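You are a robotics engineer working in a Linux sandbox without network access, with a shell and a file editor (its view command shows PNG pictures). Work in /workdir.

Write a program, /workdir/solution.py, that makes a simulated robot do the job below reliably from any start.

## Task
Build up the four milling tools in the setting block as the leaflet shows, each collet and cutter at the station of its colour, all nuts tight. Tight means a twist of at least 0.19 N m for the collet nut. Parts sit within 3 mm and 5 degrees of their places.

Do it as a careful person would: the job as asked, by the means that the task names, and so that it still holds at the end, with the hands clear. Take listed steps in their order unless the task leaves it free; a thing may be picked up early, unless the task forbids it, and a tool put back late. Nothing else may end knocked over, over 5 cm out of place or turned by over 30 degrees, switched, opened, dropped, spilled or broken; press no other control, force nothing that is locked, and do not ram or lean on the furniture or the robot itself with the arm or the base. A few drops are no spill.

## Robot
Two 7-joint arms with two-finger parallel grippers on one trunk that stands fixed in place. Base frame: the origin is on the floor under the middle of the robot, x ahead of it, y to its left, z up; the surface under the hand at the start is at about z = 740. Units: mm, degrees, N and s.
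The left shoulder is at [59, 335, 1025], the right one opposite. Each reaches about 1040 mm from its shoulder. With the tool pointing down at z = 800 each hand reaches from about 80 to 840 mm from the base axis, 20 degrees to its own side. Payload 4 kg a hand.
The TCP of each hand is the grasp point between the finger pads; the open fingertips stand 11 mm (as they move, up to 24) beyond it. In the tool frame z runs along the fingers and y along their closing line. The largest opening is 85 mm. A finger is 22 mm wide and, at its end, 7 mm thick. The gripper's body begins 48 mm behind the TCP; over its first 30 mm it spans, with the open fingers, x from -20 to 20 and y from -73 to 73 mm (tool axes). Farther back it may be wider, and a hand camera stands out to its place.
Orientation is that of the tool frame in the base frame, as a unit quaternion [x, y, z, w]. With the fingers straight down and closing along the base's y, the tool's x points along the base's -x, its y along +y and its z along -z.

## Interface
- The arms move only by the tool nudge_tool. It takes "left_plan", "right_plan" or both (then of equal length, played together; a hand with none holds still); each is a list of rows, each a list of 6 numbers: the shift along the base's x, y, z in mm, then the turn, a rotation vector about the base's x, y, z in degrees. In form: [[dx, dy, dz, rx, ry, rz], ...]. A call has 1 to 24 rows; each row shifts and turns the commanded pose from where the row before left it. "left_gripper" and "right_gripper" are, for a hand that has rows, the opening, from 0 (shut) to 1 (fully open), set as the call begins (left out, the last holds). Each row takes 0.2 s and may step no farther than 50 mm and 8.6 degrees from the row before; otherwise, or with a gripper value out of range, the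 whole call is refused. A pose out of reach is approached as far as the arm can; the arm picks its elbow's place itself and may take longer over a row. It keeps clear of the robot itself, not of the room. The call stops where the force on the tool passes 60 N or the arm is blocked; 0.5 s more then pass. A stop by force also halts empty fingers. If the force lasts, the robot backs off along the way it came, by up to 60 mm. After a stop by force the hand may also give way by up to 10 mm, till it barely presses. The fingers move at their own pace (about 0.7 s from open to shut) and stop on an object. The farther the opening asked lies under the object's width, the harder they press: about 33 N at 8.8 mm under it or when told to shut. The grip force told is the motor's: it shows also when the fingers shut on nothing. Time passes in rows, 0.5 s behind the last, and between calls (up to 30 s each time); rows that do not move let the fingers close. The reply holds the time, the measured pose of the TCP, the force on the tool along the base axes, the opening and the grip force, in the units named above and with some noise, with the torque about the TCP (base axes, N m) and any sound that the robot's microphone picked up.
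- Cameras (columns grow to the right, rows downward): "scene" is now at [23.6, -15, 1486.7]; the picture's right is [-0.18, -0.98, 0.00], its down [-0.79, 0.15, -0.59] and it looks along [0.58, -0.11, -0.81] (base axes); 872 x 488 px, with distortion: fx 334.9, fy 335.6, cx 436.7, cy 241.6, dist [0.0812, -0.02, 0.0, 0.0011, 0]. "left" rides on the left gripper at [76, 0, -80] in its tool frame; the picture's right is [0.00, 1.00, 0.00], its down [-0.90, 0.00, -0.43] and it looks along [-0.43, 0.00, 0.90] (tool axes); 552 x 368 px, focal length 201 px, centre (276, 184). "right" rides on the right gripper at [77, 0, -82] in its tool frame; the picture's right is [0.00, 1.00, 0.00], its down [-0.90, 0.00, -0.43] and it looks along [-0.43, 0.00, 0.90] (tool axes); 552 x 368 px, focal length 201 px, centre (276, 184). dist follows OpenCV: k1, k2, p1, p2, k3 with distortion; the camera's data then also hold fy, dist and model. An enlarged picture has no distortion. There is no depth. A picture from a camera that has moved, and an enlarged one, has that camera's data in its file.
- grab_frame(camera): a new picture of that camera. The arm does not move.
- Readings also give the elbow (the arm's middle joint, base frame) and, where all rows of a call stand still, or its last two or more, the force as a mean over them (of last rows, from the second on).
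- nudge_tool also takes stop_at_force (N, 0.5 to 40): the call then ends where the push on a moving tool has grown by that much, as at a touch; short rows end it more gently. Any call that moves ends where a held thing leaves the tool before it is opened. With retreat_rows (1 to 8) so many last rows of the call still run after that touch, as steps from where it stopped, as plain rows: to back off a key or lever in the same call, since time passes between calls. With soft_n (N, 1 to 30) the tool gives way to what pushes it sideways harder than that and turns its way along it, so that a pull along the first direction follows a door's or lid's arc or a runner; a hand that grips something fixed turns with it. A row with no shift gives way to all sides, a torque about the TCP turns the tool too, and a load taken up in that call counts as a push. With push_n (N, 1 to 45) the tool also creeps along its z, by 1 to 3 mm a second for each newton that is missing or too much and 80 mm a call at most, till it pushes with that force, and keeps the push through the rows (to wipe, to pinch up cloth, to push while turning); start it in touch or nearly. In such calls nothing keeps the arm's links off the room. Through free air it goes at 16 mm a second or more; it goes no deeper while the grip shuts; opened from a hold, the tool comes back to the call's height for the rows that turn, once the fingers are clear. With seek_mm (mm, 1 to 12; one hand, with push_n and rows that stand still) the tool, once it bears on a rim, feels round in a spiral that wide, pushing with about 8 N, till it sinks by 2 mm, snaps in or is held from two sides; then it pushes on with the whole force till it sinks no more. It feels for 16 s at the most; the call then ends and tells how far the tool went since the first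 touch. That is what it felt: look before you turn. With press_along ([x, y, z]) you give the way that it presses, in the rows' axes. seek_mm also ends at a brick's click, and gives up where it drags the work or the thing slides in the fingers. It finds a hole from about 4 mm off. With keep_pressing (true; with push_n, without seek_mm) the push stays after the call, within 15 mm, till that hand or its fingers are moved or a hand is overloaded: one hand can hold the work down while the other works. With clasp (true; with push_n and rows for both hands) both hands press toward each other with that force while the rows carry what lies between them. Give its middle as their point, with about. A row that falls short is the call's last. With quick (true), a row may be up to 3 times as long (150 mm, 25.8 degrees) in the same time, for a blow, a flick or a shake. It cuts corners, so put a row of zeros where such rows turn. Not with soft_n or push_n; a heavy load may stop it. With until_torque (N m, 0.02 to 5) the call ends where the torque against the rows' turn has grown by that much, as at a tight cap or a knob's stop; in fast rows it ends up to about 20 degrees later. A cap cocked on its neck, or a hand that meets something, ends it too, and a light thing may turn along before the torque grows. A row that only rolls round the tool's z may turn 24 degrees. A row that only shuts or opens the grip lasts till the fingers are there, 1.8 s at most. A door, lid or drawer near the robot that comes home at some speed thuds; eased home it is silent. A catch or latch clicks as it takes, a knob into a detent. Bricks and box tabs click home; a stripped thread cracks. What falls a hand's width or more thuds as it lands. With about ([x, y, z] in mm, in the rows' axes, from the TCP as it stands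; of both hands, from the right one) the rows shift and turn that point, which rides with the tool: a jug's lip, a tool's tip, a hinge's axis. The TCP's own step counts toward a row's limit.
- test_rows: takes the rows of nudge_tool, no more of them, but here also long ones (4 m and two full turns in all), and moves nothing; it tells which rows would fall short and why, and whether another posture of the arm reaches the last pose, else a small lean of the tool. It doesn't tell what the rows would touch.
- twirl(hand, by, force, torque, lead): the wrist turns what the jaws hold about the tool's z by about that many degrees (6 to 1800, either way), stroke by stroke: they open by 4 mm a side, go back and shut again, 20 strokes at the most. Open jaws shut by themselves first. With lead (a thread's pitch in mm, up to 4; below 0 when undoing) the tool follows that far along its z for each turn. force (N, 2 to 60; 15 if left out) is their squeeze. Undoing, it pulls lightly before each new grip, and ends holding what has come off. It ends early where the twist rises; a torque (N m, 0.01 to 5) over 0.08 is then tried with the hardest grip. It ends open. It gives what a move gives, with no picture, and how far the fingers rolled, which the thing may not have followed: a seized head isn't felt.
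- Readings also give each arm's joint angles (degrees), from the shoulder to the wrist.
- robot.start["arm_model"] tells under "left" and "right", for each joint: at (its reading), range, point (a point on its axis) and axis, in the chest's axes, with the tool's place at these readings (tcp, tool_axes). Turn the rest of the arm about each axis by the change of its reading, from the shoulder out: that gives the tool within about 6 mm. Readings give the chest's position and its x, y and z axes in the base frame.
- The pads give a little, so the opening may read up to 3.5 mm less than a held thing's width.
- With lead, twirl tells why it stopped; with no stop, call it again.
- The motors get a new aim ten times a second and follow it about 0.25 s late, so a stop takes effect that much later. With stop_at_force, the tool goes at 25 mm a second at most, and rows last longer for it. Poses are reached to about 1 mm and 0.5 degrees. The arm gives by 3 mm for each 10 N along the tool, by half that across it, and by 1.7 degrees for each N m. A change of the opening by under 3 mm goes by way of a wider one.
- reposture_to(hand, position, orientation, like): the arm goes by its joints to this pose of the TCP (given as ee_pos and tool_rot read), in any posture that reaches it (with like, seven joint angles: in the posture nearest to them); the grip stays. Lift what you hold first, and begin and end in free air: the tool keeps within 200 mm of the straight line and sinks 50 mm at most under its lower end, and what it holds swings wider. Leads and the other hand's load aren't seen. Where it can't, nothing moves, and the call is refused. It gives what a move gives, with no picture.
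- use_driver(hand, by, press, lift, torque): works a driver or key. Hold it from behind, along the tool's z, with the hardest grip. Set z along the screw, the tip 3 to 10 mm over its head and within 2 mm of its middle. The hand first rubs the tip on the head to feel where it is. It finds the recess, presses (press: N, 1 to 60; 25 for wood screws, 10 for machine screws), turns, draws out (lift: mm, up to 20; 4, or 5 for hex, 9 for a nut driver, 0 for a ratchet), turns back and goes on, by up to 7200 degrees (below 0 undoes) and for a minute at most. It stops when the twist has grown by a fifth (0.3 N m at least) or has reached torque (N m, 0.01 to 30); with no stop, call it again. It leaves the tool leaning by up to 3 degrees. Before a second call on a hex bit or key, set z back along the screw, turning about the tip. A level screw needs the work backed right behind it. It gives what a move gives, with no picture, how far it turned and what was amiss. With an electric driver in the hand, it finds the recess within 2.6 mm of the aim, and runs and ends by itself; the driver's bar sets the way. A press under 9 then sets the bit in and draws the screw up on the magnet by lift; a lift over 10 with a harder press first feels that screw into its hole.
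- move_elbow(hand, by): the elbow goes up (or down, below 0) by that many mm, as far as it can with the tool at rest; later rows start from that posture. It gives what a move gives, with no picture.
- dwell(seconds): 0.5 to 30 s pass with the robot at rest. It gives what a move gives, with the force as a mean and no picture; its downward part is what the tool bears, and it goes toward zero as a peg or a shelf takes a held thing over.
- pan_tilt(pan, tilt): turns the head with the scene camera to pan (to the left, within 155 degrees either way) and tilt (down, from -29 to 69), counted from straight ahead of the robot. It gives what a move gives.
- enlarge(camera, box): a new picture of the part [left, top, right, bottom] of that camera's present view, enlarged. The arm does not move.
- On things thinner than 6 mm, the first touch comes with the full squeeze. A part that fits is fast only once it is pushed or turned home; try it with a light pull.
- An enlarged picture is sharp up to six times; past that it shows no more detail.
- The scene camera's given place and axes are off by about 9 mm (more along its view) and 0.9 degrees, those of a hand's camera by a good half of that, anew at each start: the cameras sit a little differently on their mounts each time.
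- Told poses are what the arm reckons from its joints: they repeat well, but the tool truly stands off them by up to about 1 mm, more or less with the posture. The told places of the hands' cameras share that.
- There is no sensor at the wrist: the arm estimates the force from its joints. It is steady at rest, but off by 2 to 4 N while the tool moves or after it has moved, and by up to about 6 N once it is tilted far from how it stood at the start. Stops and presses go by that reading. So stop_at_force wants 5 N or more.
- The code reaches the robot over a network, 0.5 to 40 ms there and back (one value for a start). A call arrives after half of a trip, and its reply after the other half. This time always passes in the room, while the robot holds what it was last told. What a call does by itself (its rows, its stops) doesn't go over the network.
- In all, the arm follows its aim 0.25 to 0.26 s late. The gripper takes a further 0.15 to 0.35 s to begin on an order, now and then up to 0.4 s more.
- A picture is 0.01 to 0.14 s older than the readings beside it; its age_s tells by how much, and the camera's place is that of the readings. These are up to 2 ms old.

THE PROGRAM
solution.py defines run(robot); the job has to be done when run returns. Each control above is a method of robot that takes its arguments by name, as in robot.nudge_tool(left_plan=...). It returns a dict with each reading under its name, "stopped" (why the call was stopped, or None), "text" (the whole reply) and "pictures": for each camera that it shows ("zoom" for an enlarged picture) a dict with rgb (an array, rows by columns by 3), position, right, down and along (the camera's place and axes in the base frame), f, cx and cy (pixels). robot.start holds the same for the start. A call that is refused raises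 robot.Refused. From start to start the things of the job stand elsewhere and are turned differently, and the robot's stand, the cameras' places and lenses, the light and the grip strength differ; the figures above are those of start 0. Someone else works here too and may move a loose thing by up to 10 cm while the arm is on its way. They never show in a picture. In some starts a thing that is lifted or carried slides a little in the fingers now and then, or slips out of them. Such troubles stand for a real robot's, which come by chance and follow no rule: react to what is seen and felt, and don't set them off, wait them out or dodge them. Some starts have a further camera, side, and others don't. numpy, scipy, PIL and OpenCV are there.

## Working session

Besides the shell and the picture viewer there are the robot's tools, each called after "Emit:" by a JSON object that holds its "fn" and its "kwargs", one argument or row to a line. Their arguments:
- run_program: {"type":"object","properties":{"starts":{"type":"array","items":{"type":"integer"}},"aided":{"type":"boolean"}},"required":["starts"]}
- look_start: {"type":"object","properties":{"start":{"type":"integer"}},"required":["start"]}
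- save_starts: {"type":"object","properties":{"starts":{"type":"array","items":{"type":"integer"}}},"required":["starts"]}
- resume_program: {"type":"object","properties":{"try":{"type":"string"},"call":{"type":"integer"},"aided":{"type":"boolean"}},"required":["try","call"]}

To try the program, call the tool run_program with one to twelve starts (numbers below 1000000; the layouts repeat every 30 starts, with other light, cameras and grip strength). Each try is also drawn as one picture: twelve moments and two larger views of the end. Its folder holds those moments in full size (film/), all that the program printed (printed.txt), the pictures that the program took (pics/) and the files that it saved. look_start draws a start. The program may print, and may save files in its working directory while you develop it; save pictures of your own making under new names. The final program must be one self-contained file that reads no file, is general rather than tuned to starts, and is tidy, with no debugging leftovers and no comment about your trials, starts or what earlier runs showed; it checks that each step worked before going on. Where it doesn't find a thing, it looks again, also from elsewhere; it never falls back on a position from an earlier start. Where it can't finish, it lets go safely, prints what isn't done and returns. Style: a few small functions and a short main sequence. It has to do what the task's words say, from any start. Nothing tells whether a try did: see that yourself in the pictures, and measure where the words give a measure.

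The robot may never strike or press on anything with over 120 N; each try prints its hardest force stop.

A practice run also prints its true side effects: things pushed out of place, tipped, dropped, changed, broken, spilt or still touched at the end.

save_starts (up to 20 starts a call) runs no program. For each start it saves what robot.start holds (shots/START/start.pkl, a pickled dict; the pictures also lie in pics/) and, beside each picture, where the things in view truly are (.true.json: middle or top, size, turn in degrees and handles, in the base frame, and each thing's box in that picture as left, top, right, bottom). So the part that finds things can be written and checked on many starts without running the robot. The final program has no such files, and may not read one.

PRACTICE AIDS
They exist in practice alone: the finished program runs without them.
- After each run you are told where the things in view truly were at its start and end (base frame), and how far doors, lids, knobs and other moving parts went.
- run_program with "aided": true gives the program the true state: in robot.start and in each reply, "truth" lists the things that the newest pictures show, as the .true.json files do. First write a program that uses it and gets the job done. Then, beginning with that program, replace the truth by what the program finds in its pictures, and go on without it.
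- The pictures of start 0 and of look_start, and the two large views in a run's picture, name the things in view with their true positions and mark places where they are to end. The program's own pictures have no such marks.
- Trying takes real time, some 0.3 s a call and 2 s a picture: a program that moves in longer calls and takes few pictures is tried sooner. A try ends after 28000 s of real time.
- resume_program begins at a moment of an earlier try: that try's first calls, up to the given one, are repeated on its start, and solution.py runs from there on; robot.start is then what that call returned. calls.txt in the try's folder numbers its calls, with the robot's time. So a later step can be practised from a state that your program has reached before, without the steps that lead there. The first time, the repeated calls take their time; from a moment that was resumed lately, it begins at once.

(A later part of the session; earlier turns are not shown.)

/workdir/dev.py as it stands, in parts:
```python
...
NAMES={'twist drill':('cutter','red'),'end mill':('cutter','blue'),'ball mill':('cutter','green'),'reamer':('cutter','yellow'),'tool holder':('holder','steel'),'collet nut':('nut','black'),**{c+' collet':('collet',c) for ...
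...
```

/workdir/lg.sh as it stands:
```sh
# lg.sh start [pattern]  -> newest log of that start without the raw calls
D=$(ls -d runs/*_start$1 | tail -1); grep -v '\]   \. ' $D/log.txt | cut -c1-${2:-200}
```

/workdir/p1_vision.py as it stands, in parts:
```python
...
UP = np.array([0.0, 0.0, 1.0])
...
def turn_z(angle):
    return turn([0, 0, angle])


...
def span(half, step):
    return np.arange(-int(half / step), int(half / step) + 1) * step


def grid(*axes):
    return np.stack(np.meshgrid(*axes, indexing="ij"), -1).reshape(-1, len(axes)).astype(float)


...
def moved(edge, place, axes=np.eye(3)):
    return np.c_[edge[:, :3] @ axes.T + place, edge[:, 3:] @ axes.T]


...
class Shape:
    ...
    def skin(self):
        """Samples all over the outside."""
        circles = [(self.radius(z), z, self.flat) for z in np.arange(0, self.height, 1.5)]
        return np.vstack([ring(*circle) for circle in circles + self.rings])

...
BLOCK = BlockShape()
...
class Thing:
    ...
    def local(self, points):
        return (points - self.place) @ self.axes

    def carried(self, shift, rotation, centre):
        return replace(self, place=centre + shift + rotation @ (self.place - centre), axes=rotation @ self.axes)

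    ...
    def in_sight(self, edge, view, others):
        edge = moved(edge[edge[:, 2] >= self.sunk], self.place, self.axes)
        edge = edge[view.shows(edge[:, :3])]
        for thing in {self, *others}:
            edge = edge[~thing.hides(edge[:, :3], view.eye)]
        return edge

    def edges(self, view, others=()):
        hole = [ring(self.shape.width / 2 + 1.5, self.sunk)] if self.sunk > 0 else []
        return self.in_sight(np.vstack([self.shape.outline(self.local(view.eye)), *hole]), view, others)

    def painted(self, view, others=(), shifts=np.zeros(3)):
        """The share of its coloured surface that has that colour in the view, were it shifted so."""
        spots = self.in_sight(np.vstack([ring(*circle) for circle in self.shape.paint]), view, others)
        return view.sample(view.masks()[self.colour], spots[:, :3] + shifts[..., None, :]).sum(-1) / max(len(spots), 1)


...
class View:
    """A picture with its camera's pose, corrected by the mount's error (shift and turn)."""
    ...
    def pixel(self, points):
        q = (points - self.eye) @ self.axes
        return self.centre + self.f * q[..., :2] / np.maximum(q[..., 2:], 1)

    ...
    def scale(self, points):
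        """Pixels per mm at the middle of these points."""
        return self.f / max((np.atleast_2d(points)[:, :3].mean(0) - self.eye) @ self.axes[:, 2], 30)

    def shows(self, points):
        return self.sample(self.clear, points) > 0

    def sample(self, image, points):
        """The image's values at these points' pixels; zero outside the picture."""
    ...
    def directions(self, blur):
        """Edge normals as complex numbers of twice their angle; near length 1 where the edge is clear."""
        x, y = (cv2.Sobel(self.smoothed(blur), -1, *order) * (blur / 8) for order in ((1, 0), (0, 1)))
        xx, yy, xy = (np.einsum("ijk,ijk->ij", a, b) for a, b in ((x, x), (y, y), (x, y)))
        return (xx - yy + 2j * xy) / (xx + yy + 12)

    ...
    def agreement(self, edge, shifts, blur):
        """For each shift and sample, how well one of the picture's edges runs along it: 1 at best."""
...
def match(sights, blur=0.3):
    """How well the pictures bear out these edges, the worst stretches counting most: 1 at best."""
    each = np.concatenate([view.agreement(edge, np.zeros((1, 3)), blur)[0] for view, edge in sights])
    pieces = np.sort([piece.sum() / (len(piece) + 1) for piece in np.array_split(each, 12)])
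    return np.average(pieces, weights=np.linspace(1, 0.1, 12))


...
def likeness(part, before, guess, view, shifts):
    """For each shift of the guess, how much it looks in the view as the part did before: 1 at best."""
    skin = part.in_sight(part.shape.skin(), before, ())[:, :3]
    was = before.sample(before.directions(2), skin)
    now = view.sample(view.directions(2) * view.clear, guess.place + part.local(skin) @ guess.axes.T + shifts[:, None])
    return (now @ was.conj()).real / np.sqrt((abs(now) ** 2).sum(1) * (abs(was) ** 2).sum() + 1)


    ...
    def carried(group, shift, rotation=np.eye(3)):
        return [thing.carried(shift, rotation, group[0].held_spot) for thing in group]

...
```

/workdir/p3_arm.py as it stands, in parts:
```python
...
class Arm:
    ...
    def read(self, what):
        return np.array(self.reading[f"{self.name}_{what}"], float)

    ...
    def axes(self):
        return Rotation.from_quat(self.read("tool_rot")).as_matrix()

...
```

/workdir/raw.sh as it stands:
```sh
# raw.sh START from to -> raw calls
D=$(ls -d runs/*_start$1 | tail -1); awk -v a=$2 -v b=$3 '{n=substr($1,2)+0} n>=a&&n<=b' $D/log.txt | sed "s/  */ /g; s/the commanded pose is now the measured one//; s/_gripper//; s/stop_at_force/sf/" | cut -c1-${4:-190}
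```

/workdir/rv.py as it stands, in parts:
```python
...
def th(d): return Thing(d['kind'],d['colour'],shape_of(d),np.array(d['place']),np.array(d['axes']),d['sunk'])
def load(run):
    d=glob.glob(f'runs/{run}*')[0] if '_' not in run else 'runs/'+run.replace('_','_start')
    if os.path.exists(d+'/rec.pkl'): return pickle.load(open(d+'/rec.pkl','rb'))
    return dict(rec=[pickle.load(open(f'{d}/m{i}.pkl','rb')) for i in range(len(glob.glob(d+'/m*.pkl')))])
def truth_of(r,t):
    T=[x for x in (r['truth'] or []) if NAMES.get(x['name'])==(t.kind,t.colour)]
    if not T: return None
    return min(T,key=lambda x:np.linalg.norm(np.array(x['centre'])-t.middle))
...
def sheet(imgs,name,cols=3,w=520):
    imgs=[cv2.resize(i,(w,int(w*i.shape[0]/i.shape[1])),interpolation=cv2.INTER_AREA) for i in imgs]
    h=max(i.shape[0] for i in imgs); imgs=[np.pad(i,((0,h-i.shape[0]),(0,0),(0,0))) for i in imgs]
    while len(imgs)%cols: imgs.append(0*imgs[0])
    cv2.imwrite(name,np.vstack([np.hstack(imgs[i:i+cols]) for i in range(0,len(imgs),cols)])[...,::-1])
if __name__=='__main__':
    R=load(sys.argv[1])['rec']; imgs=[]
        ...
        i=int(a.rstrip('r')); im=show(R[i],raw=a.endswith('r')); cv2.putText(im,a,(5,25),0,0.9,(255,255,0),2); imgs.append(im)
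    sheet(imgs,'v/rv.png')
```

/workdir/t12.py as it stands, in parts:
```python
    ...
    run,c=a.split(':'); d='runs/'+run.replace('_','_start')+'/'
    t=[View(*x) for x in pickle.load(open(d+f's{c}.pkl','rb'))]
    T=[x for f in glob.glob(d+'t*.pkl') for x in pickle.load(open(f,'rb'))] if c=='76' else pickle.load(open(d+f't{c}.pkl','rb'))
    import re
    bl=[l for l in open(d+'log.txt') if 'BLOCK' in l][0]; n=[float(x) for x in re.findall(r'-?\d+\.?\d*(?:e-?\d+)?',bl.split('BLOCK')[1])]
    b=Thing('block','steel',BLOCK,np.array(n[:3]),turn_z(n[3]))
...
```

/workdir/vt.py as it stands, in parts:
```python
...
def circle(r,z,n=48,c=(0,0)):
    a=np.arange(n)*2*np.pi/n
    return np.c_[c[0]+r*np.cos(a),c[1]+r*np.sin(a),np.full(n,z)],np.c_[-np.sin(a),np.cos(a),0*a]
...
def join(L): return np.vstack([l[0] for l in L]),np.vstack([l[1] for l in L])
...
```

```bash
cd /workdir && for s in 32 33 35 36 39 40 42 43; do echo "== $s"; grep -v '\]   \. ' runs/015_start$s/log.txt | awk '/HOOK slide/{h=$5} / M .*check_load/{m=$4" "$6" q"$8" p"$10; e=$0; sub(/.*err/,"",e)} /LOAD/{x=$0; sub(/.*slid/,"",x); print m, "hook",h, "slid",x, "err",e; h="-"}' | sed 's/  */ /g' | cut -c1-130; done
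```

```text
== 32
2 holder q0.67 p0.80 hook slid [-1.9 -0.2 -1.1] swung -5 err [-2. 2.7 0.8] tilt 4.8/0 yaw -11.7
7 collet q0.28 p0.71 hook - slid [-1.4 -0.2 -0.9] swung 2 err [-0.9 -1.7 0.1] tilt 1.8/4
9 collet q0.63 p0.94 hook - slid [ 0. -0.2 1.7] swung 0 err [-0.3 0.6 1.6] tilt 0.5/1
== 33
2 holder q0.31 p0.39 hook 9.4 slid [ 0.7 -0. -1.7] swung 1 err [ 0.4 -0.7 7.6] tilt 0.7/1 yaw 10.1
4 holder q0.46 p0.57 hook - slid [ 1.3 0.2 -3.4] swung 0 err [ 0.6 -0.2 6.2] tilt 1.2/0 yaw 2.2
9 holder q0.62 p0.69 hook - slid [-0.3 0.2 -0.5] swung 0 err [ 0.1 -0.5 0.4] tilt 0.7/0 yaw 0.2
13 collet q0.50 p0.59 hook 8.8 slid [ 1. 0.1 -9.6] swung 0 err [ 0.1 -0.9 -0.5] tilt 0.3/0
25 cutter q0.42 p0.50 hook 13.3 slid [1.2 0.2 2. ] swung 4 err [ 3.2 -0.3 15.2] tilt 4.0/0
== 35
2 holder q0.62 p0.98 hook 13.9 slid [-0.6 0.4 -5.5] swung 0 err [-0. 0.2 9.6] tilt 0.5/1 yaw 0.9
9 collet q0.51 p0.37 hook 4.9 slid [-0.2 -0.2 -5.5] swung 0 err [-0.5 -0.8 0.2] tilt 0.2/0
13 cutter q0.61 p0.58 hook 14.7 slid [ 1. -0. -13.] swung 0 err [-0.5 -0.8 1.2] tilt 0.3/0
17 nut q0.54 p0.90 hook 7.9 slid [ 0.5 -0.2 -6.6] swung 0 err [-0.5 -0.6 0.6] tilt 0.4/0
== 36
1 holder q0.48 p0.78 hook 17.9 slid [ 6.4 0.3 -10. ] swung -7 err [ 0.4 -2.6 7.9] tilt 7.2/1 yaw 2.5
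13 collet q0.66 p0.88 hook 8.3 slid [ -0.3 0.1 -10.4] swung -2 err [-1.8 -1.5 -1.7] tilt 2.1/0
17 cutter q0.38 p0.70 hook 11.9 slid [ -0.6 0.5 -11. ] swung 1 err [-0.3 -0.5 -0.1] tilt 0.6/0
21 nut q0.69 p0.95 hook 9.3 slid [ 0.4 -0.1 -8.9] swung 0 err [-1.1 -0.9 0.1] tilt 0.3/0
== 39
6 holder q0.73 p0.82 hook 10.5 slid [ 0.2 0.1 -10.2] swung 0 err [-0.2 -0.6 -0. ] tilt 0.6/0 yaw -2.2
10 collet q0.57 p0.18 hook 7.5 slid [ 0.4 -0.1 -7.6] swung 0 err [-0.1 0.6 0.8] tilt 0.4/1
14 cutter q0.66 p0.62 hook 16.4 slid [ -5.3 0.2 -27.8] swung 3 err [ -5. 0. -10.7] tilt 2.8/1
16 cutter q0.37 p0.00 hook - slid [-0.5 -0.1 -0.6] swung 0 err [-0.2 0.6 16.2] tilt 3.1/3
18 cutter q0.35 p0.00 hook - slid [ 1.8 -0.1 -2.9] swung 0 err [ 1.6 1. 14. ] tilt 0.3/2
20 cutter q0.29 p0.00 hook - slid [-0.1 -0.2 1.1] swung 0 err [ 2.9 2.3 14.9] tilt 0.4/8
23 cutter q0.62 p0.69 hook - slid [-2.7 0.5 -2.4] swung 1 err [ 4.7 -0. -4.3] tilt 88.6/86
25 cutter q0.63 p0.88 hook - slid [ 0.5 -0.6 -0.6] swung 1 err [ 0.1 -0.3 -3. ] tilt 91.5/90
28 cutter q0.63 p0.71 hook - slid [-1. 0.2 0.6] swung 0 err [ 1. -2.7 0.4] tilt 0.4/2
33 nut q0.53 p1.00 hook 8.7 slid [-0.3 -0.1 -8.3] swung 0 err [-0.4 0.1 0.7] tilt 0.8/0
== 40
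2 holder q0.59 p0.77 hook 8.7 slid [ 0.9 -0.1 -1.6] swung 0 err [ 0.2 -1. 7.5] tilt 0.3/1 yaw -1.6
11 collet q0.61 p0.69 hook 8.0 slid [ 0.5 0.1 -9. ] swung 0 err [0.1 0.8 1.4] tilt 0.3/0
15 cutter q0.60 p0.69 hook 14.5 slid [ 0.3 0.1 -11.8] swung 0 err [0.8 0.9 3.1] tilt 0.3/0
19 cutter q0.14 p0.00 hook - slid [ 8.5 0. -16.8] swung -36 err [-4.5 -3.8 -6.3] tilt 35.6/0
== 42
7 holder q0.66 p0.67 hook 18.4 slid [ 0.3 0.3 -18.9] swung 0 err [-0. -0.6 0.9] tilt 0.3/1 yaw 2.8
11 collet q0.64 p0.48 hook 6.9 slid [-1. 0.2 -8.5] swung 0 err [-1.1 -0.7 0.2] tilt 0.6/0
17 cutter q0.27 p0.98 hook 18.4 slid [-0.1 0.1 -0.9] swung 0 err [10.9 -0.3 0.4] tilt 89.7/93
19 cutter q0.29 p0.83 hook - slid [ 0.1 -0.2 0.4] swung -1 err [ 0.9 -1.3 -9.2] tilt 1.0/179
23 nut q0.65 p0.97 hook 9.4 slid [ 1.1 0.4 -8.1] swung 0 err [-0.6 -0.5 0.4] tilt 0.5/1
== 43
4 holder q0.77 p1.00 hook 12.3 slid [ -0.2 0.4 -12.3] swung 1 err [0.1 0. 1.5] tilt 0.6/0 yaw -0.1
8 collet q0.75 p0.98 hook 8.8 slid [-0. 0.6 -7.6] swung -1 err [0.1 0.2 1.3] tilt 1.0/0
12 cutter q0.63 p0.75 hook 15.6 slid [ -0.3 0.2 -15.2] swung 0 err [-0. -0.1 0.8] tilt 0.6/0
17 nut q0.67 p0.90 hook 10.2 slid [-0.3 0.4 -8.5] swung 0 err [-0.3 0.3 0.8] tilt 0.4/1
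```

```bash
cd /workdir && cat > gl.py <<'E'
exec(open('rv.py').read().split("if __name__")[0])
def pair(a):
    run,i=a.split(':'); d='runs/'+run.replace('_','_start')+'/'
    g=pickle.load(open(d+f'g{i}.pkl','rb')); r=pickle.load(open(d+f'm{i}.pkl','rb'))
    return th(g['part']),View(*g['before']),th(g['base']),View(*r['views'][0]),g,r
def over(v,t,others=()):
    img=np.ascontiguousarray(np.clip(255*(v.rgb/255.)**0.7,0,255).astype(np.uint8))
    if t is not None:
        for p in v.pixel(t.edges(v,others)[:,:3]): cv2.circle(img,(int(round(p[0])),int(round(p[1]))),1,(255,0,255),-1)
    return img
if __name__=='__main__':
    imgs=[]
    for a in sys.argv[1:]:
        part,before,base,view,g,r=pair(a); T=truth_of(r,base); true=base.carried(np.array(T['centre'])-base.middle,np.eye(3),base.place)
        zs=np.arange(-28,8,2.); print(a,'true',(true.place-base.place),np.int32(100*likeness(part,before,base,view,zs[:,None]*UP)))
        for im in (over(before,part),over(view,true)): cv2.putText(im,a,(5,25),0,0.8,(255,255,0),2); imgs.append(im)
    sheet(imgs,'v/rv.png',cols=4,w=470)
E
python3 gl.py 015_33:2 015_35:2 015_36:1 015_40:2 015_33:25 015_39:14
```

```text
015_33:2 true [ 0.45  0.33 -9.24] [29 28 28 27 27 28 35 39 42 39 35 31 30 29 29 31 31 32]
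015_35:2 true [  0.16   0.59 -15.09] [74 75 76 78 77 77 78 79 79 79 77 75 75 74 72 71 69 65]
015_36:1 true [  1.76   0.31 -17.69] [50 52 50 51 52 54 58 54 49 45 38 34 30 29 29 31 29 27]
015_40:2 true [ 0.21  0.08 -9.05] [51 52 53 54 57 59 62 64 65 65 64 60 57 56 59 59 61 62]
015_33:25 true [  0.05   0.51 -13.19] [31 27 21 16 13 24 36 40 33 26 24 22 18 17 24 30 26 21]
015_39:14 true [  1.1   -0.51 -17.06] [28 30 28 30 38 45 39 34 34 32 26 23 27 32 32 24 25 23]
```

View /workdir/v/rv.png

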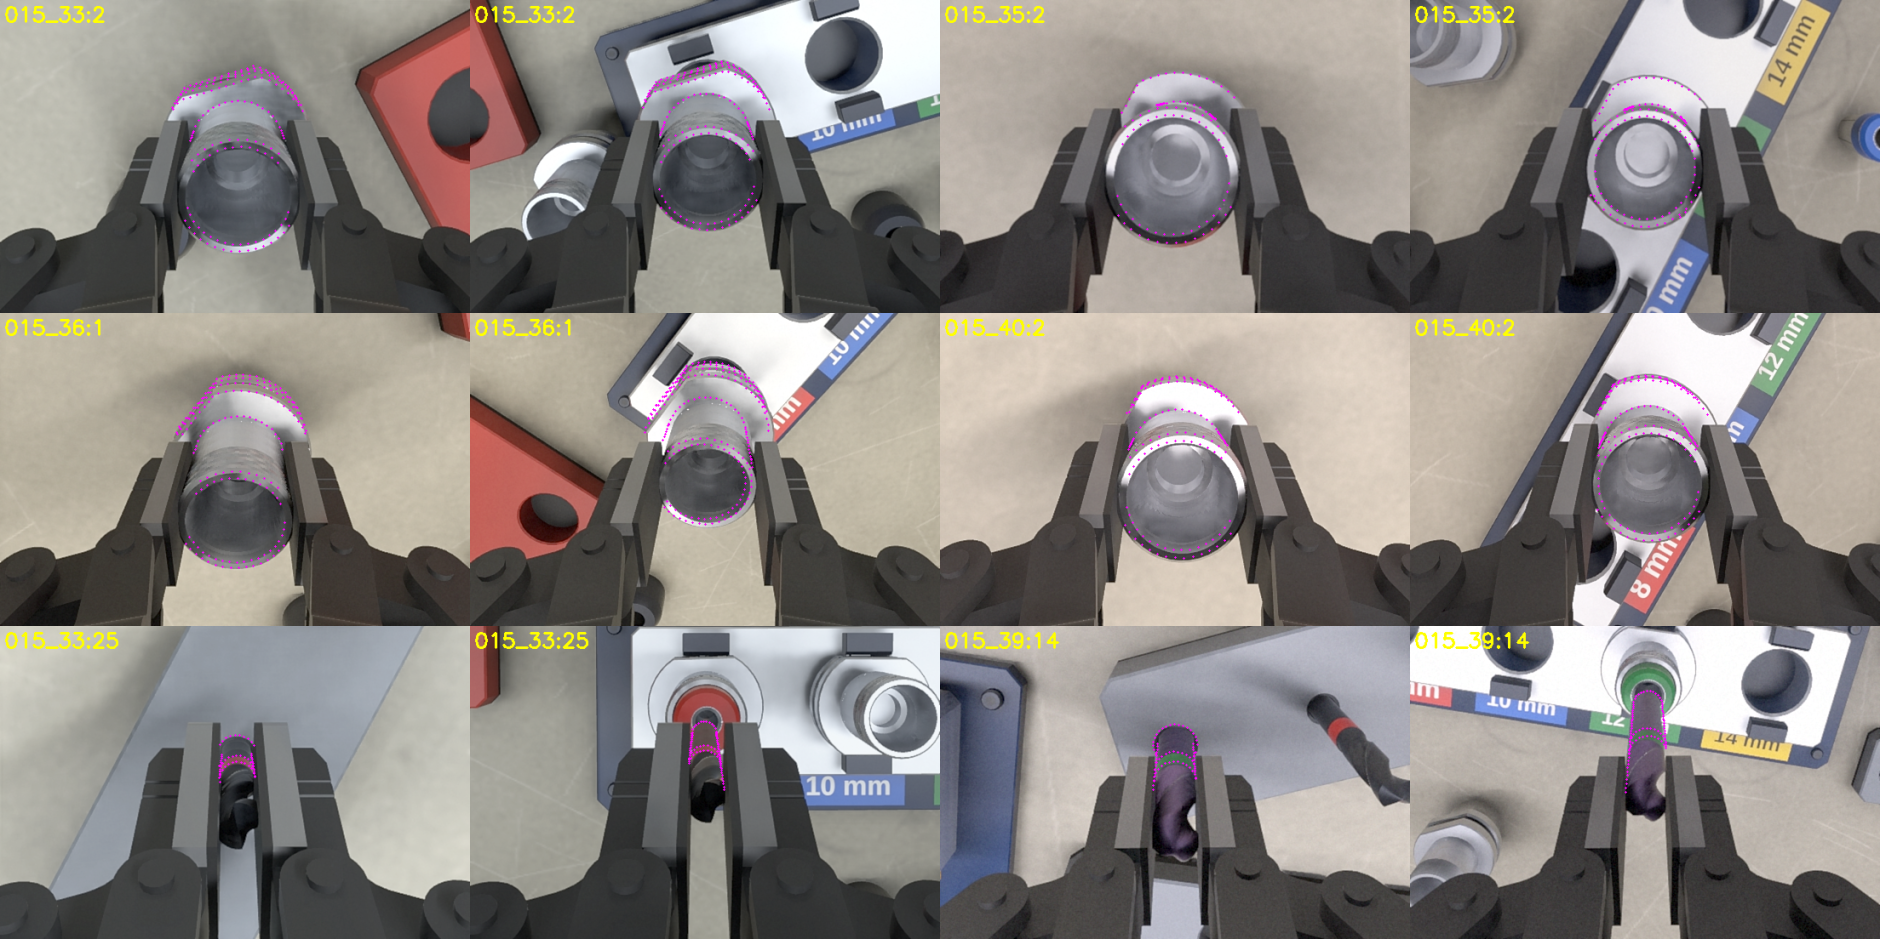

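```bash
cd /workdir && cat > t13.py <<'E'
exec(open('gl.py').read().split("if __name__=='__main__':\n    imgs")[0])
D=[]
for f in sorted(glob.glob('runs/01[5-9]_start*/g*.pkl')):
    a=f.split('/')[1].replace('_start','_')+':'+f.split('/g')[-1][:-4]
    part,before,base,view,g,r=pair(a); T=truth_of(r,base)
    if T is None or T['tilt']>3 or base.axes[2,2]<.99: continue
    d=np.array(T['centre'])-base.middle
    if np.hypot(*d[:2])>3: continue
    D.append((a,part,before,base,view,d,g))
zs=np.arange(-26,3,1.)
def lk(part,before,guess,view,shifts,blur,skin):
    was = before.sample(before.directions(blur), skin)
    now = view.sample(view.directions(blur) * view.clear, guess.place + part.local(skin) @ guess.axes.T + shifts[:, None])
    return (now @ was.conj()).real / np.sqrt((abs(now) ** 2).sum(1) * (abs(was) ** 2).sum() + 1)
P={}
for a,part,before,base,view,d,g in D:
    fr=turn_z(g['yaw']); sk=part.in_sight(part.shape.skin(), before, ())[:, :3]
    p={f'L{b}':lk(part,before,base,view,zs[:,None]*UP,b,sk) for b in (1,2)}
    E=[];Q=[];PT=[]
    for z in zs:
        t=base.carried(z*UP,np.eye(3),base.place); e=t.edges(view)
        lat=grid(span(1,.5),span(.5,.5),[0])@fr.T
        sc=view.agreement(e,lat,.3).sum(1)/(len(e)+1); E.append(sc.max()); PT.append(t.painted(view))
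        Q.append(match([(view,moved(e,lat[sc.argmax()]))],.3))
    p['E']=np.array(E); p['Q']=np.array(Q); p['P']=np.array(PT); P[a]=(part.kind,d[2],p)
pickle.dump(P,open('prof.pkl','wb')); print(len(P))
E
python3 t13.py; cat > t14.py <<'E'
import pickle,numpy as np
P=pickle.load(open('prof.pkl','rb')); zs=np.arange(-26,3,1.)
for name in ['L1','L2','E','Q','L1+E','L1+Q','L1+Q+P/4','L1+E+P/4','2*L1+Q+P/4','L2+Q+P/4']:
    M={}
    for a,(k,z,p) in P.items():
        s=eval(name,dict(p)); near=abs(zs-z)<=3.2; M[a]=(s[near].max()-s[abs(zs-z)>5].max(),k,zs[s.argmax()]-z)
    w=sorted(M,key=lambda a:M[a][0])[:4]
    print(f'{name:12s} med {np.median([m[0] for m in M.values()]):.2f} rms {np.sqrt(np.mean([m[2]**2 for m in M.values()])):.1f}',' '.join(f'{a[4:]}{M[a][1][:2]} {M[a][0]:.2f}' for a in w))
print([(a[4:],k[:2],round(z,1),round(p['L1'].max(),2)) for a,(k,z,p) in P.items() if abs(z)<3])
E
python3 t14.py
```

```text
33
L1           med 0.17 rms 4.4 32:2ho -0.04 40:2ho -0.03 35:2ho 0.01 39:18cu 0.06
L2           med 0.14 rms 4.5 32:2ho -0.03 35:2ho 0.01 40:2ho 0.02 42:7ho 0.03
E            med 0.18 rms 1.6 33:25cu 0.02 33:4ho 0.04 40:19cu 0.04 40:2ho 0.04
Q            med 0.21 rms 1.7 33:4ho 0.04 39:18cu 0.05 33:25cu 0.05 40:19cu 0.06
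L1+E         med 0.38 rms 1.4 40:2ho 0.09 39:18cu 0.10 40:19cu 0.11 33:4ho 0.12
L1+Q         med 0.36 rms 1.4 39:18cu 0.11 40:19cu 0.11 33:4ho 0.12 33:25cu 0.14
L1+Q+P/4     med 0.51 rms 1.4 40:19cu 0.17 39:18cu 0.17 33:2ho 0.17 33:4ho 0.18
L1+E+P/4     med 0.51 rms 1.4 40:2ho 0.14 35:2ho 0.15 33:2ho 0.15 39:18cu 0.16
2*L1+Q+P/4   med 0.69 rms 1.5 40:2ho 0.14 33:2ho 0.15 42:23nu 0.24 35:2ho 0.25
L2+Q+P/4     med 0.48 rms 1.4 39:18cu 0.14 40:19cu 0.17 40:2ho 0.18 33:2ho 0.19
[('32:2', 'ho', np.float64(-1.8), np.float32(0.64)), ('32:9', 'co', np.float64(0.1), np.float32(0.64)), ('33:9', 'ho', np.float64(-0.9), np.float32(0.67)), ('39:28', 'cu', np.float64(0.2), np.float32(0.69))]
```

```bash
cd /workdir && for s in 32 35 39; do echo "== $s"; bash lg.sh $s 175 | awk '/HOOK drop/{on=1} on' | grep -v "out of reach\|MOUNT" | sed 's/  */ /g' | head -17 | cut -c1-170; done
```

```text
== 32
[85 91] HOOK drop
[89 97] X transfer the holder slipped out of the fingers
[104 111] S holder steel 25 1.12@753,-120 0.95@906,146 0.35@1047,593L-119 0.33@967,-388L60 0.33@969,147L108 0.31@951,174L-159
[106 145] PLAN holder steel left [900.5 146.7 814.3 -10. 40. ] [ 627.1 -130.5 826.1 -48.6 40. ] seat
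[109 152] M 1 sight holder q 0.77 p 0.71 moved [-2.6 -1.4 0.2] at [903.8 144.3 741.4] err [-0.2 -0.7 1.9] tilt 0.0/0 yaw -0.0
[115 164] M 2 check_load holder q 0.67 p 0.80 moved [-2. 2.1 -1.3] at [ 626.7 -128.9 809.4] err [-2. 2.7 0.8] tilt 4.8/0 yaw -11.7
[115 164] LOAD slid [-1.9 -0.2 -1.1] swung -5
[116 164] M 3 check_station block q 0.68 p 0.00 moved [-1.3 -0.9 0.1] at [ 629.8 -249.8 779.1] 
[135 202] gap 0.4
[138 205] M 4 seated holder q 0.90 p 0.96 moved [-0. -0.6 0.2] at [ 630.1 -136.4 753.2] err [-0. 0.6 0.7] tilt 0.1/0 yaw 0.3
[138 205] DONE holder red
[141 212] PLAN holder steel right [ 951. -102. 769.2 -1.9 56. ] [ 486.2 -311. 813.5 110. -35.5] STAGE
[143 219] X transfer the right arm did not get to its place (stopped in row 2 (right hand): the force on the tool passed its limit at 60 N (the readings are from after th
[144 219] PLAN holder steel right [ 951. -102. 769.2 -1.9 56. ] [ 486.2 -311. 813.5 110. -35.5] STAGE
[145 222] X transfer the right arm did not get to its place (stopped in row 9 (right hand): the force on the tool passed its limit at 85 N (the readings are from after th
[154 222] PLAN holder steel right [ 951. -102. 769.2 -1.9 56. ] [ 486.2 -311. 813.5 110. -35.5] STAGE
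[155 225] X transfer the right arm did not get to its place (stopped in row 8 (right hand): the force on the tool passed its limit at 79 N (the readings are from after th
== 35
[142 204] HOOK drop
[146 210] X transfer the holder slipped out of the fingers
[158 214] S holder steel 25 0.39@571,-464L89 0.33@626,-374L87 0.27@600,-457L125 0.26@570,-492L92 0.23@314,-53L25 0.23@439,-442L86
[226 282] S holder steel 25 1.25@737,-98 1.09@739,-230 0.67@552,-332L0 0.65@554,-108L0 0.53@856,-440L-87 0.52@554,-151L-0
[227 282] PLAN holder steel right [ 577.6 -332.3 773.2 0.4 0. ] [438.8 -80. 773.2 180. 1.6] STAGE
[229 314] M 6 sight holder q -0.02 p 0.24 moved [ 8.5 -9.5 5.3] at [ 520.2 -342.2 771.2] err [ -69.4 -103.2 -25.2] tilt 94.8/0 yaw -8.9
[229 314] X transfer the holder is not where it was
[241 319] S holder steel 25 0.43@357,29L-75 0.41@712,-380L-163 0.38@704,-187L-160 0.35@594,-429L-175 0.29@610,-585L161 0.27@299,-22L14
[309 382] S holder steel 25 1.25@737,-98 1.07@739,-231 0.58@554,-258L0 0.53@856,-439L-87 0.52@554,-294L0 0.52@552,-332L0
[310 382] PLAN holder steel right [ 580.7 -257.8 773.1 0.4 -8. ] [437.4 -80. 773.2 180. -6.8] STAGE
[312 414] M 7 sight holder q -0.00 p 0.38 moved [-2.3 0.5 -0.6] at [ 511.1 -257.7 764.7] err [-78.5 -20.3 -29.8] tilt 92.1/0 yaw -5.4
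[312 414] X transfer the holder is not where it was
[324 419] S holder steel 25 0.37@571,-570L73 0.24@583,-422 0.22@731,-411L136 0.20@581,-543L73 0.19@666,83L-177 0.19@707,-264L-180
[392 482] S holder steel 25 1.24@737,-98 1.08@739,-230 0.59@909,-31L-90 0.55@552,-329L-0 0.54@554,-258L0 0.52@856,-439L-87
[393 482] PLAN collet green right [ 658.2 -595.4 785.1 10. 0. ] [ 630.3 -238.3 854.4 10. 0. ] seat
[395 515] M 8 sight collet q 0.67 p 0.85 moved [ 0.7 0.7 -0.4] at [ 658.8 -594.8 740.3] err [-0.2 0.2 0.8] tilt 0.0/0
[399 520] HOOK slide 4.9
== 39
[83 85] HOOK drop
[87 90] X transfer the holder slipped out of the fingers
[100 102] S holder steel 25 0.69@682,287 0.36@466,209L-0 0.29@533,192L142 0.27@725,295L-166 0.25@746,286L-162 0.23@337,557L19
[167 147] S holder steel 25 1.07@533,-136 1.04@815,-160 0.99@682,287 0.61@917,-120L-161 0.46@710,-444L26 0.45@919,-46L-88
[170 189] PLAN holder steel right [ 885.7 -131.3 769.2 19.5 56. ] [ 506.2 -335. 813.6 110. -35.1] STAGE
[172 195] M 1 sight holder q 0.06 p 0.40 moved [10.2 -1.2 1.8] at [ 965.3 -108. 767. ] err [112.2 38.3 -14.2] tilt 91.7/0 yaw -44.6
[172 195] X transfer the holder is not where it was
[184 201] S holder steel 25 0.92@816,-160 0.47@927,-276L98 0.37@905,-448L71 0.30@972,-401L89 0.25@1059,-84L173 0.24@947,-446L74
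[252 265] S holder steel 25 1.08@533,-135 1.02@815,-160 1.01@681,287 0.57@916,-118L-158 0.56@981,-23L-179 0.41@223,481L23
[253 265] PLAN holder steel right [948.2 -23.9 769.2 1.3 56. ] [ 506.2 -335. 813.5 110. -35.4] STAGE
[255 300] M 2 sight holder q 0.04 p 0.61 moved [ 8.4 -9.9 -1.4] at [1030.2 -32.2 764.2] err [174.7 126.9 -16.8] tilt 91.3/0 yaw -33.5
[255 300] X transfer the holder is not where it was
[267 307] S holder steel 25 0.96@815,-160 0.48@1052,-141L-160 0.43@1007,-34L-107 0.39@985,-402L91 0.37@994,-367L105 0.36@1041,-95L-177
[335 372] S holder steel 25 1.06@533,-136 1.05@815,-160 1.00@682,287 0.58@916,-117L-156 0.47@931,-191L-87 0.38@840,-147L-122
[403 437] S holder steel 25 1.10@681,288 1.01@533,-135 0.99@815,-159 0.63@512,-233L83 0.41@501,189L-118 0.38@220,-43L-3
[406 480] PLAN holder steel left [ 516.3 -202.6 771.8 -97.3 32. ] [ 456.8 -54.6 811.1 -160. -56.6] STAGE
[409 488] M 3 sight holder q 0.01 p 0.00 moved [-0.1 -1. 0. ] at [ 507.1 -273.9 762.4] err [-20.7 -97.7 -16.6] tilt 88.6/0 yaw 59.7
```

```bash
cd /workdir && cat > ly.py <<'E'
exec(open('rv.py').read().split("if __name__")[0])
import re
def run_dir(run): return 'runs/'+run.replace('_','_start')+'/'
def block_of(run):
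    bl=[l for l in open(run_dir(run)+'log.txt') if 'BLOCK' in l][0]; n=[float(x) for x in re.findall(r'-?\d+\.?\d*(?:e-?\d+)?',bl.split('BLOCK')[1])]
    return Thing('block','steel',BLOCK,np.array(n[:3]),turn_z(n[3]))
def calls(run): return sorted(int(f.split('/s')[-1][:-4]) for f in glob.glob(run_dir(run)+'s[0-9]*.pkl'))
def views_of(run,c): return [View(*x) for x in pickle.load(open(run_dir(run)+f's{c}.pkl','rb'))]
def fallen(run,c,name=None):
    T=pickle.load(open(run_dir(run)+f't{c}.pkl','rb')); return [t for t in T if t['name'] in NAMES and t.get('tilt',0)>20 and (name is None or NAMES[t['name']][0]==name)]
def crop(v,p,half=75,size=360):
    u=v.pixel(np.array(p,float)); k=size/2/(half*v.scale(np.array(p,float)))
    M=np.array([[k,0,size/2-k*u[0]],[0,k,size/2-k*u[1]]]); img=np.clip(255*(v.rgb/255.)**0.7,0,255).astype(np.uint8)
    return cv2.warpAffine(img,M,(size,size),flags=cv2.INTER_CUBIC),M
if __name__=='__main__':
    for s in (32,33,35,36,39,40,42,43):
        run=f'015_{s}'; seen=set()
        for c in calls(run):
            for t in fallen(run,c):
                k=(t['name'],tuple(t['centre']))
                if k not in seen: seen.add(k); print(run,c,{a:b for a,b in t.items() if a not in ('box','handles')})
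E
python3 ly.py | cut -c1-260
```

```text
015_32 76 {'name': 'green collet', 'centre': [575.0, -701.0, 751.0], 'size': [24.0, 24.0, 37.0], 'yaw': 17.0, 'tilt': 84, 'foot_top_z': [734.0, 768.0]}
015_32 104 {'name': 'tool holder', 'centre': [821.0, 145.0, 762.0], 'size': [52.0, 44.0, 81.0], 'yaw': -143.0, 'tilt': 90, 'foot_top_z': [740.0, 784.0]}
015_32 281 {'name': 'red collet', 'centre': [408.0, -541.0, 752.0], 'size': [24.0, 24.0, 37.0], 'yaw': 88.0, 'tilt': 84, 'foot_top_z': [733.0, 770.0]}
015_32 338 {'name': 'twist drill', 'centre': [746.0, -493.0, 772.0], 'size': [8.0, 8.0, 84.0], 'yaw': -57.0, 'tilt': 90, 'foot_top_z': [767.0, 777.0]}
015_33 205 {'name': 'blue collet', 'centre': [579.0, -443.0, 752.0], 'size': [24.0, 24.0, 37.0], 'yaw': -71.0, 'tilt': 84, 'foot_top_z': [734.0, 769.0]}
015_33 293 {'name': 'blue collet', 'centre': [602.0, -441.0, 752.0], 'size': [24.0, 24.0, 37.0], 'yaw': -104.0, 'tilt': 84, 'foot_top_z': [733.0, 771.0]}
015_33 362 {'name': 'twist drill', 'centre': [538.0, -199.0, 744.0], 'size': [8.0, 8.0, 84.0], 'yaw': -84.0, 'tilt': 90, 'foot_top_z': [739.0, 749.0]}
015_35 158 {'name': 'tool holder', 'centre': [345.0, -27.0, 762.0], 'size': [52.0, 44.0, 81.0], 'yaw': 107.0, 'tilt': 90, 'foot_top_z': [740.0, 784.0]}
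015_36 135 {'name': 'tool holder', 'centre': [378.0, 258.0, 769.0], 'size': [52.0, 44.0, 81.0], 'yaw': -173.0, 'tilt': 72, 'foot_top_z': [725.0, 813.0]}
015_39 100 {'name': 'tool holder', 'centre': [496.0, 191.0, 762.0], 'size': [52.0, 44.0, 81.0], 'yaw': -27.0, 'tilt': 90, 'foot_top_z': [740.0, 784.0]}
015_39 607 {'name': 'ball mill', 'centre': [754.0, -377.0, 746.0], 'size': [12.0, 12.0, 84.0], 'yaw': 103.0, 'tilt': 90, 'foot_top_z': [738.0, 754.0]}
015_39 657 {'name': 'ball mill', 'centre': [470.0, -52.0, 746.0], 'size': [12.0, 12.0, 84.0], 'yaw': -88.0, 'tilt': 90, 'foot_top_z': [737.0, 754.0]}
015_40 138 {'name': 'tool holder', 'centre': [813.0, 153.0, 762.0], 'size': [52.0, 44.0, 81.0], 'yaw': -138.0, 'tilt': 90, 'foot_top_z': [740.0, 784.0]}
015_40 617 {'name': 'end mill', 'centre': [759.0, 14.0, 745.0], 'size': [10.0, 10.0, 84.0], 'yaw': 85.0, 'tilt': 90, 'foot_top_z': [738.0, 752.0]}
015_42 102 {'name': 'tool holder', 'centre': [468.0, 281.0, 766.0], 'size': [52.0, 44.0, 81.0], 'yaw': -84.0, 'tilt': 90, 'foot_top_z': [732.0, 800.0]}
015_42 592 {'name': 'reamer', 'centre': [580.0, -410.0, 747.0], 'size': [14.0, 14.0, 84.0], 'yaw': -137.0, 'tilt': 90, 'foot_top_z': [737.0, 757.0]}
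015_43 100 {'name': 'tool holder', 'centre': [765.0, 231.0, 762.0], 'size': [52.0, 44.0, 81.0], 'yaw': -93.0, 'tilt': 90, 'foot_top_z': [740.0, 784.0]}
```

```bash
cd /workdir && cat > ly2.py <<'E'
exec(open('ly.py').read().split("if __name__=='__main__':\n    for s")[0])
imgs=[]
for run,c in [('015_32',104),('015_35',158),('015_36',135),('015_39',100),('015_40',138),('015_42',102),('015_43',100)]:
    t=fallen(run,c,'holder')[0]; p=np.array(t['centre']); V=[v for v in views_of(run,c) if v.shows(p[None]+[[0,0,0],[35,0,0],[-35,0,0],[0,35,0],[0,-35,0]]).all()]
    print(run,len(V),[round(v.scale(p),2) for v in V])
    for v in V[:1]+V[-1:]:
        im,_=crop(v,p,70,320); cv2.putText(im,run,(5,20),0,0.6,(255,255,0),2); imgs.append(im)
sheet(imgs,'v/rv.png',cols=5,w=320)
E
python3 ly2.py
```

```text
015_32 4 [np.float64(1.22), np.float64(1.22), np.float64(1.22), np.float64(1.22)]
015_35 2 [np.float64(1.4), np.float64(1.32)]
015_36 1 [np.float64(1.38)]
015_39 2 [np.float64(1.46), np.float64(1.42)]
015_40 6 [np.float64(1.28), np.float64(1.28), np.float64(1.28), np.float64(1.28), np.float64(1.28), np.float64(1.28)]
015_42 2 [np.float64(1.41), np.float64(1.4)]
015_43 2 [np.float64(1.49), np.float64(1.43)]
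```

View /workdir/v/rv.png

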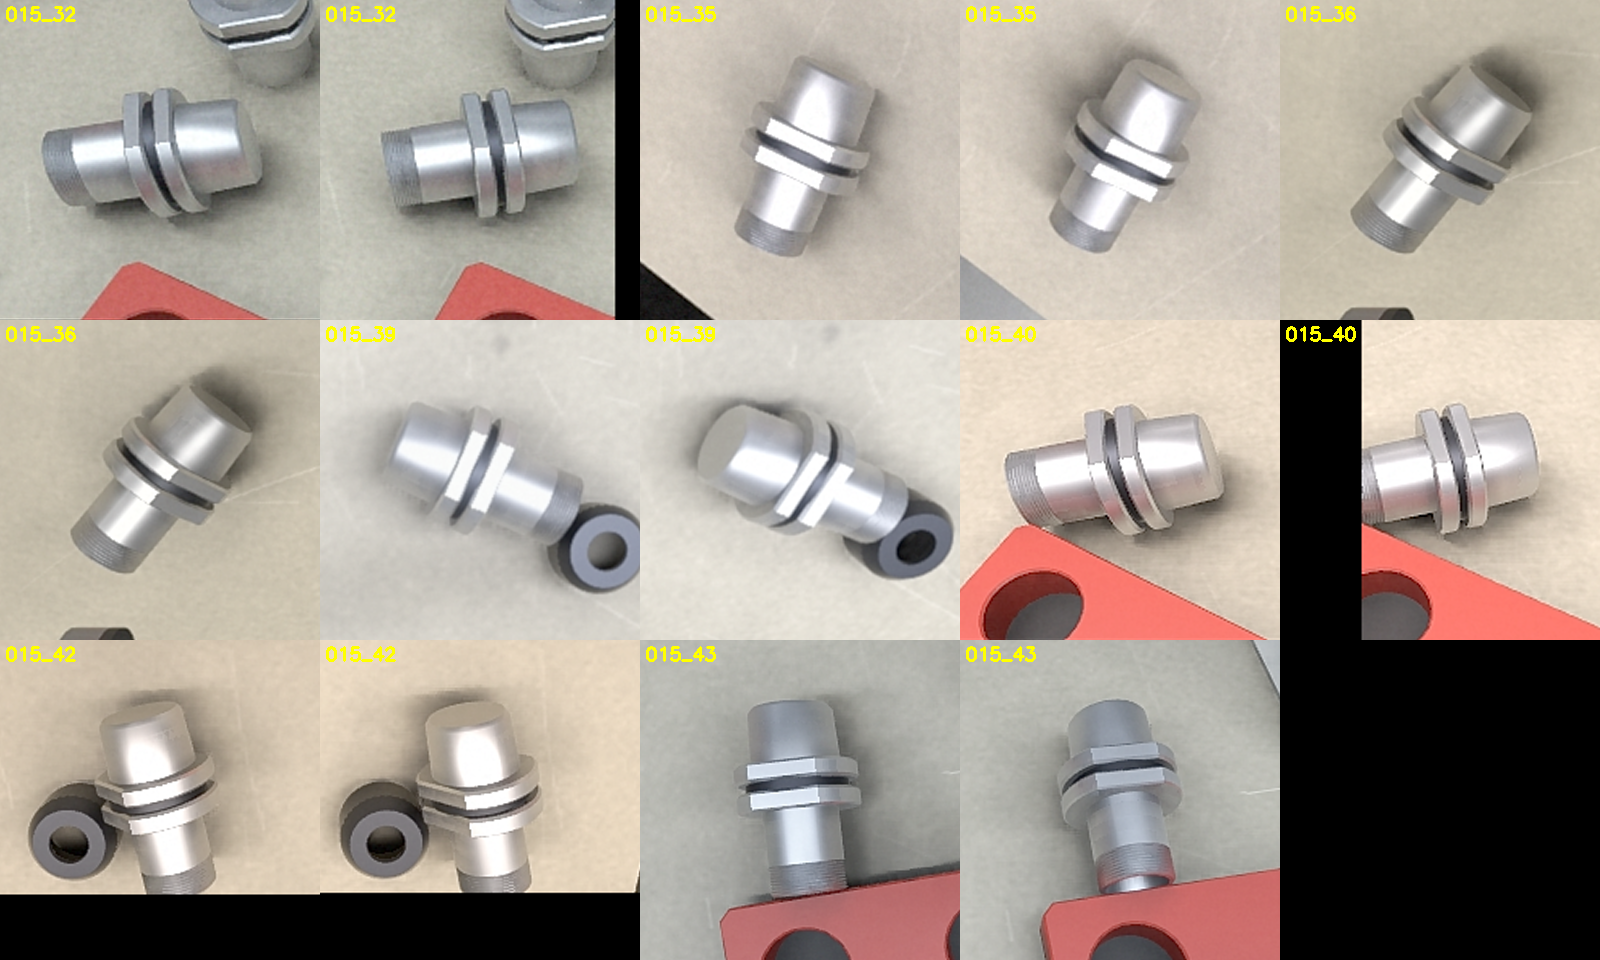

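```bash
cd /workdir && bash raw.sh 32 139 145 250 | cut -c1-250; echo; bash lg.sh 33 200 | awk '/HOOK drop/{n++} n>=2' | sed 's/  */ /g' | sed -n 2,16p | cut -c1-175; echo;  bash lg.sh 40 200 | awk '/cutter is not in its station/{n++} n>=1' | sed 's/  */ /g' | sed -n 1,9p | cut -c1-175
```

```text
[139 211] . nudge l 24 [-175.4 733.4 162.9] -> [ 450.6 599.2 1038.9] F [ 0.5 -1.7 -1.7] w 42.0 J [-69 19 -39 90 4 61 31] 
[140 212] . nudge l 2 [ 0. 0. -39.6] -> [451. 599. 999.7] F [-0.1 -2. -1. ] w 42.0 J [-68 21 -38 95 6 54 30] 
[141 212] PLAN holder steel right [ 951. -102. 769.2 -1.9 56. ] [ 486.2 -311. 813.5 110. -35.5] STAGE
[142 218] . nudge r 24 [ 500.5 499.1 -139.9] {'right': 0.54} -> [947.9 -98.8 896.3] F [-19.7 -3.9 30.7] w 51.6 J [ 36 71 45 50 -35 13 -11] 
[143 219] . nudge r 2 [ 0. 0. -37.1] {'right': 0.54} -> [951.2 -94.1 860.9] F [-5.5 -0.8 5.3] w 64.8 J [ 35 73 42 49 -35 10 -11] STOP ['stops so far: 1, the hardest at 60 N', 'stopped in row 2 (right hand): the force on the tool passed its limit at 6
[143 219] X transfer the right arm did not get to its place (stopped in row 2 (right hand): the force on the tool passed its limit at 60 N (the readings are from after the stop); )
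[144 219] PLAN holder steel right [ 951. -102. 769.2 -1.9 56. ] [ 486.2 -311. 813.5 110. -35.5] STAGE
[145 222] . nudge r 9 [ -0.2 -7.9 -38.9] {'right': 0.54} -> [954.4 -99.9 906.3] F [ 3.5 0.3 -3.1] w 47.5 J [ 36 71 47 50 -32 12 -15] STOP ['stops so far: 2, the hardest at 85 N', 'stopped in row 9 (right hand): the force on the tool passed its limit 
[145 222] X transfer the right arm did not get to its place (stopped in row 9 (right hand): the force on the tool passed its limit at 85 N (the readings are from after the stop); )

[193 266] X transfer the collet slipped out of the fingers
[205 270] S collet blue 25 0.40@579,-444L34 0.20@699,-418 0.19@609,-431L-166
[273 311] S collet blue 25 0.89@579,-444L34 0.33@596,-429L-133 0.31@571,-424L-58
[274 311] PLAN collet blue right [ 591.3 -435.5 768. 33.9 -16. ] [441.4 -60. 768.7 180. -15.3] STAGE
[276 333] M 17 sight collet q 0.80 p 0.93 moved [-0.4 -0.6 -0.5] at [ 563.1 -454.7 748.8] err [-0.9 -1. -0.9] tilt 82.9/84
[281 340] X transfer the collet slipped out of the fingers
[293 344] S collet blue 25 0.62@603,-441L-5 0.06@640,-79L-117 0.06@715,-421L91
[294 344] PLAN collet blue right [ 611. -442.2 767.2 -4.8 8. ] [448.1 -60. 767.7 180. 9.3] STAGE
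[296 351] M 18 sight collet q 0.78 p 1.00 moved [-1.3 0.3 -1.3] at [ 583. -439.7 748.5] err [-0.7 -0.2 -1.3] tilt 83.1/84
[299 357] X transfer the fingers met something beside the collet
[300 357] PLAN collet blue right [ 609.5 -442. 767.2 -5. 8. ] [447.7 -60. 768.1 180. 7.6] STAGE
[302 359] M 19 sight collet q 0.77 p 1.00 moved [ 0.1 -0.2 -0.1] at [ 583.1 -439.9 748.3] err [-0.6 -0.5 -1.4] tilt 83.1/84
[305 364] X transfer the fingers met something beside the collet
[306 364] PLAN collet blue right [ 613.9 -442.5 767.2 -4.9 -8. ] [443.4 -60. 768.2 180. -8.4] STAGE
[308 367] M 20 sight collet q 0.77 p 0.98 moved [-0.1 0.2 0.1] at [ 583. -439.7 748.5] err [-0.7 -0.2 -1.2] tilt 82.9/84

[605 781] X transfer the cutter is not in its station
[617 785] S cutter blue 25 0.50@759,16L-179 0.23@900,-479L90 0.09@894,-349L105
[618 785] PLAN cutter blue right [712.5 15.5 767.5 0.8 40. ] [ 616.7 -145.1 891.3 130. -49. ] seat
[620 792] M 22 sight cutter q 0.48 p 1.00 moved [-0.5 -1.6 0.8] at [800.9 15.2 744.5] err [-0.1 1.8 0.1] tilt 89.2/90
[623 797] X transfer the fingers met something beside the cutter
[624 797] PLAN cutter blue right [702.4 16.6 764.7 -0.8 56. ] [ 621.5 -145.8 900.8 120. -33.2] seat
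[626 801] M 23 sight cutter q 0.51 p 1.00 moved [-0.4 -1.1 0.7] at [800.5 14.1 745.3] err [-0.5 1.6 0.8] tilt 89.3/90
[629 806] X transfer the fingers met something beside the cutter
[631 813] PLAN cutter blue right [712.6 17.3 767.5 -2.1 40. ] [ 617.3 -145.9 890.2 130. -49.3] seat
```

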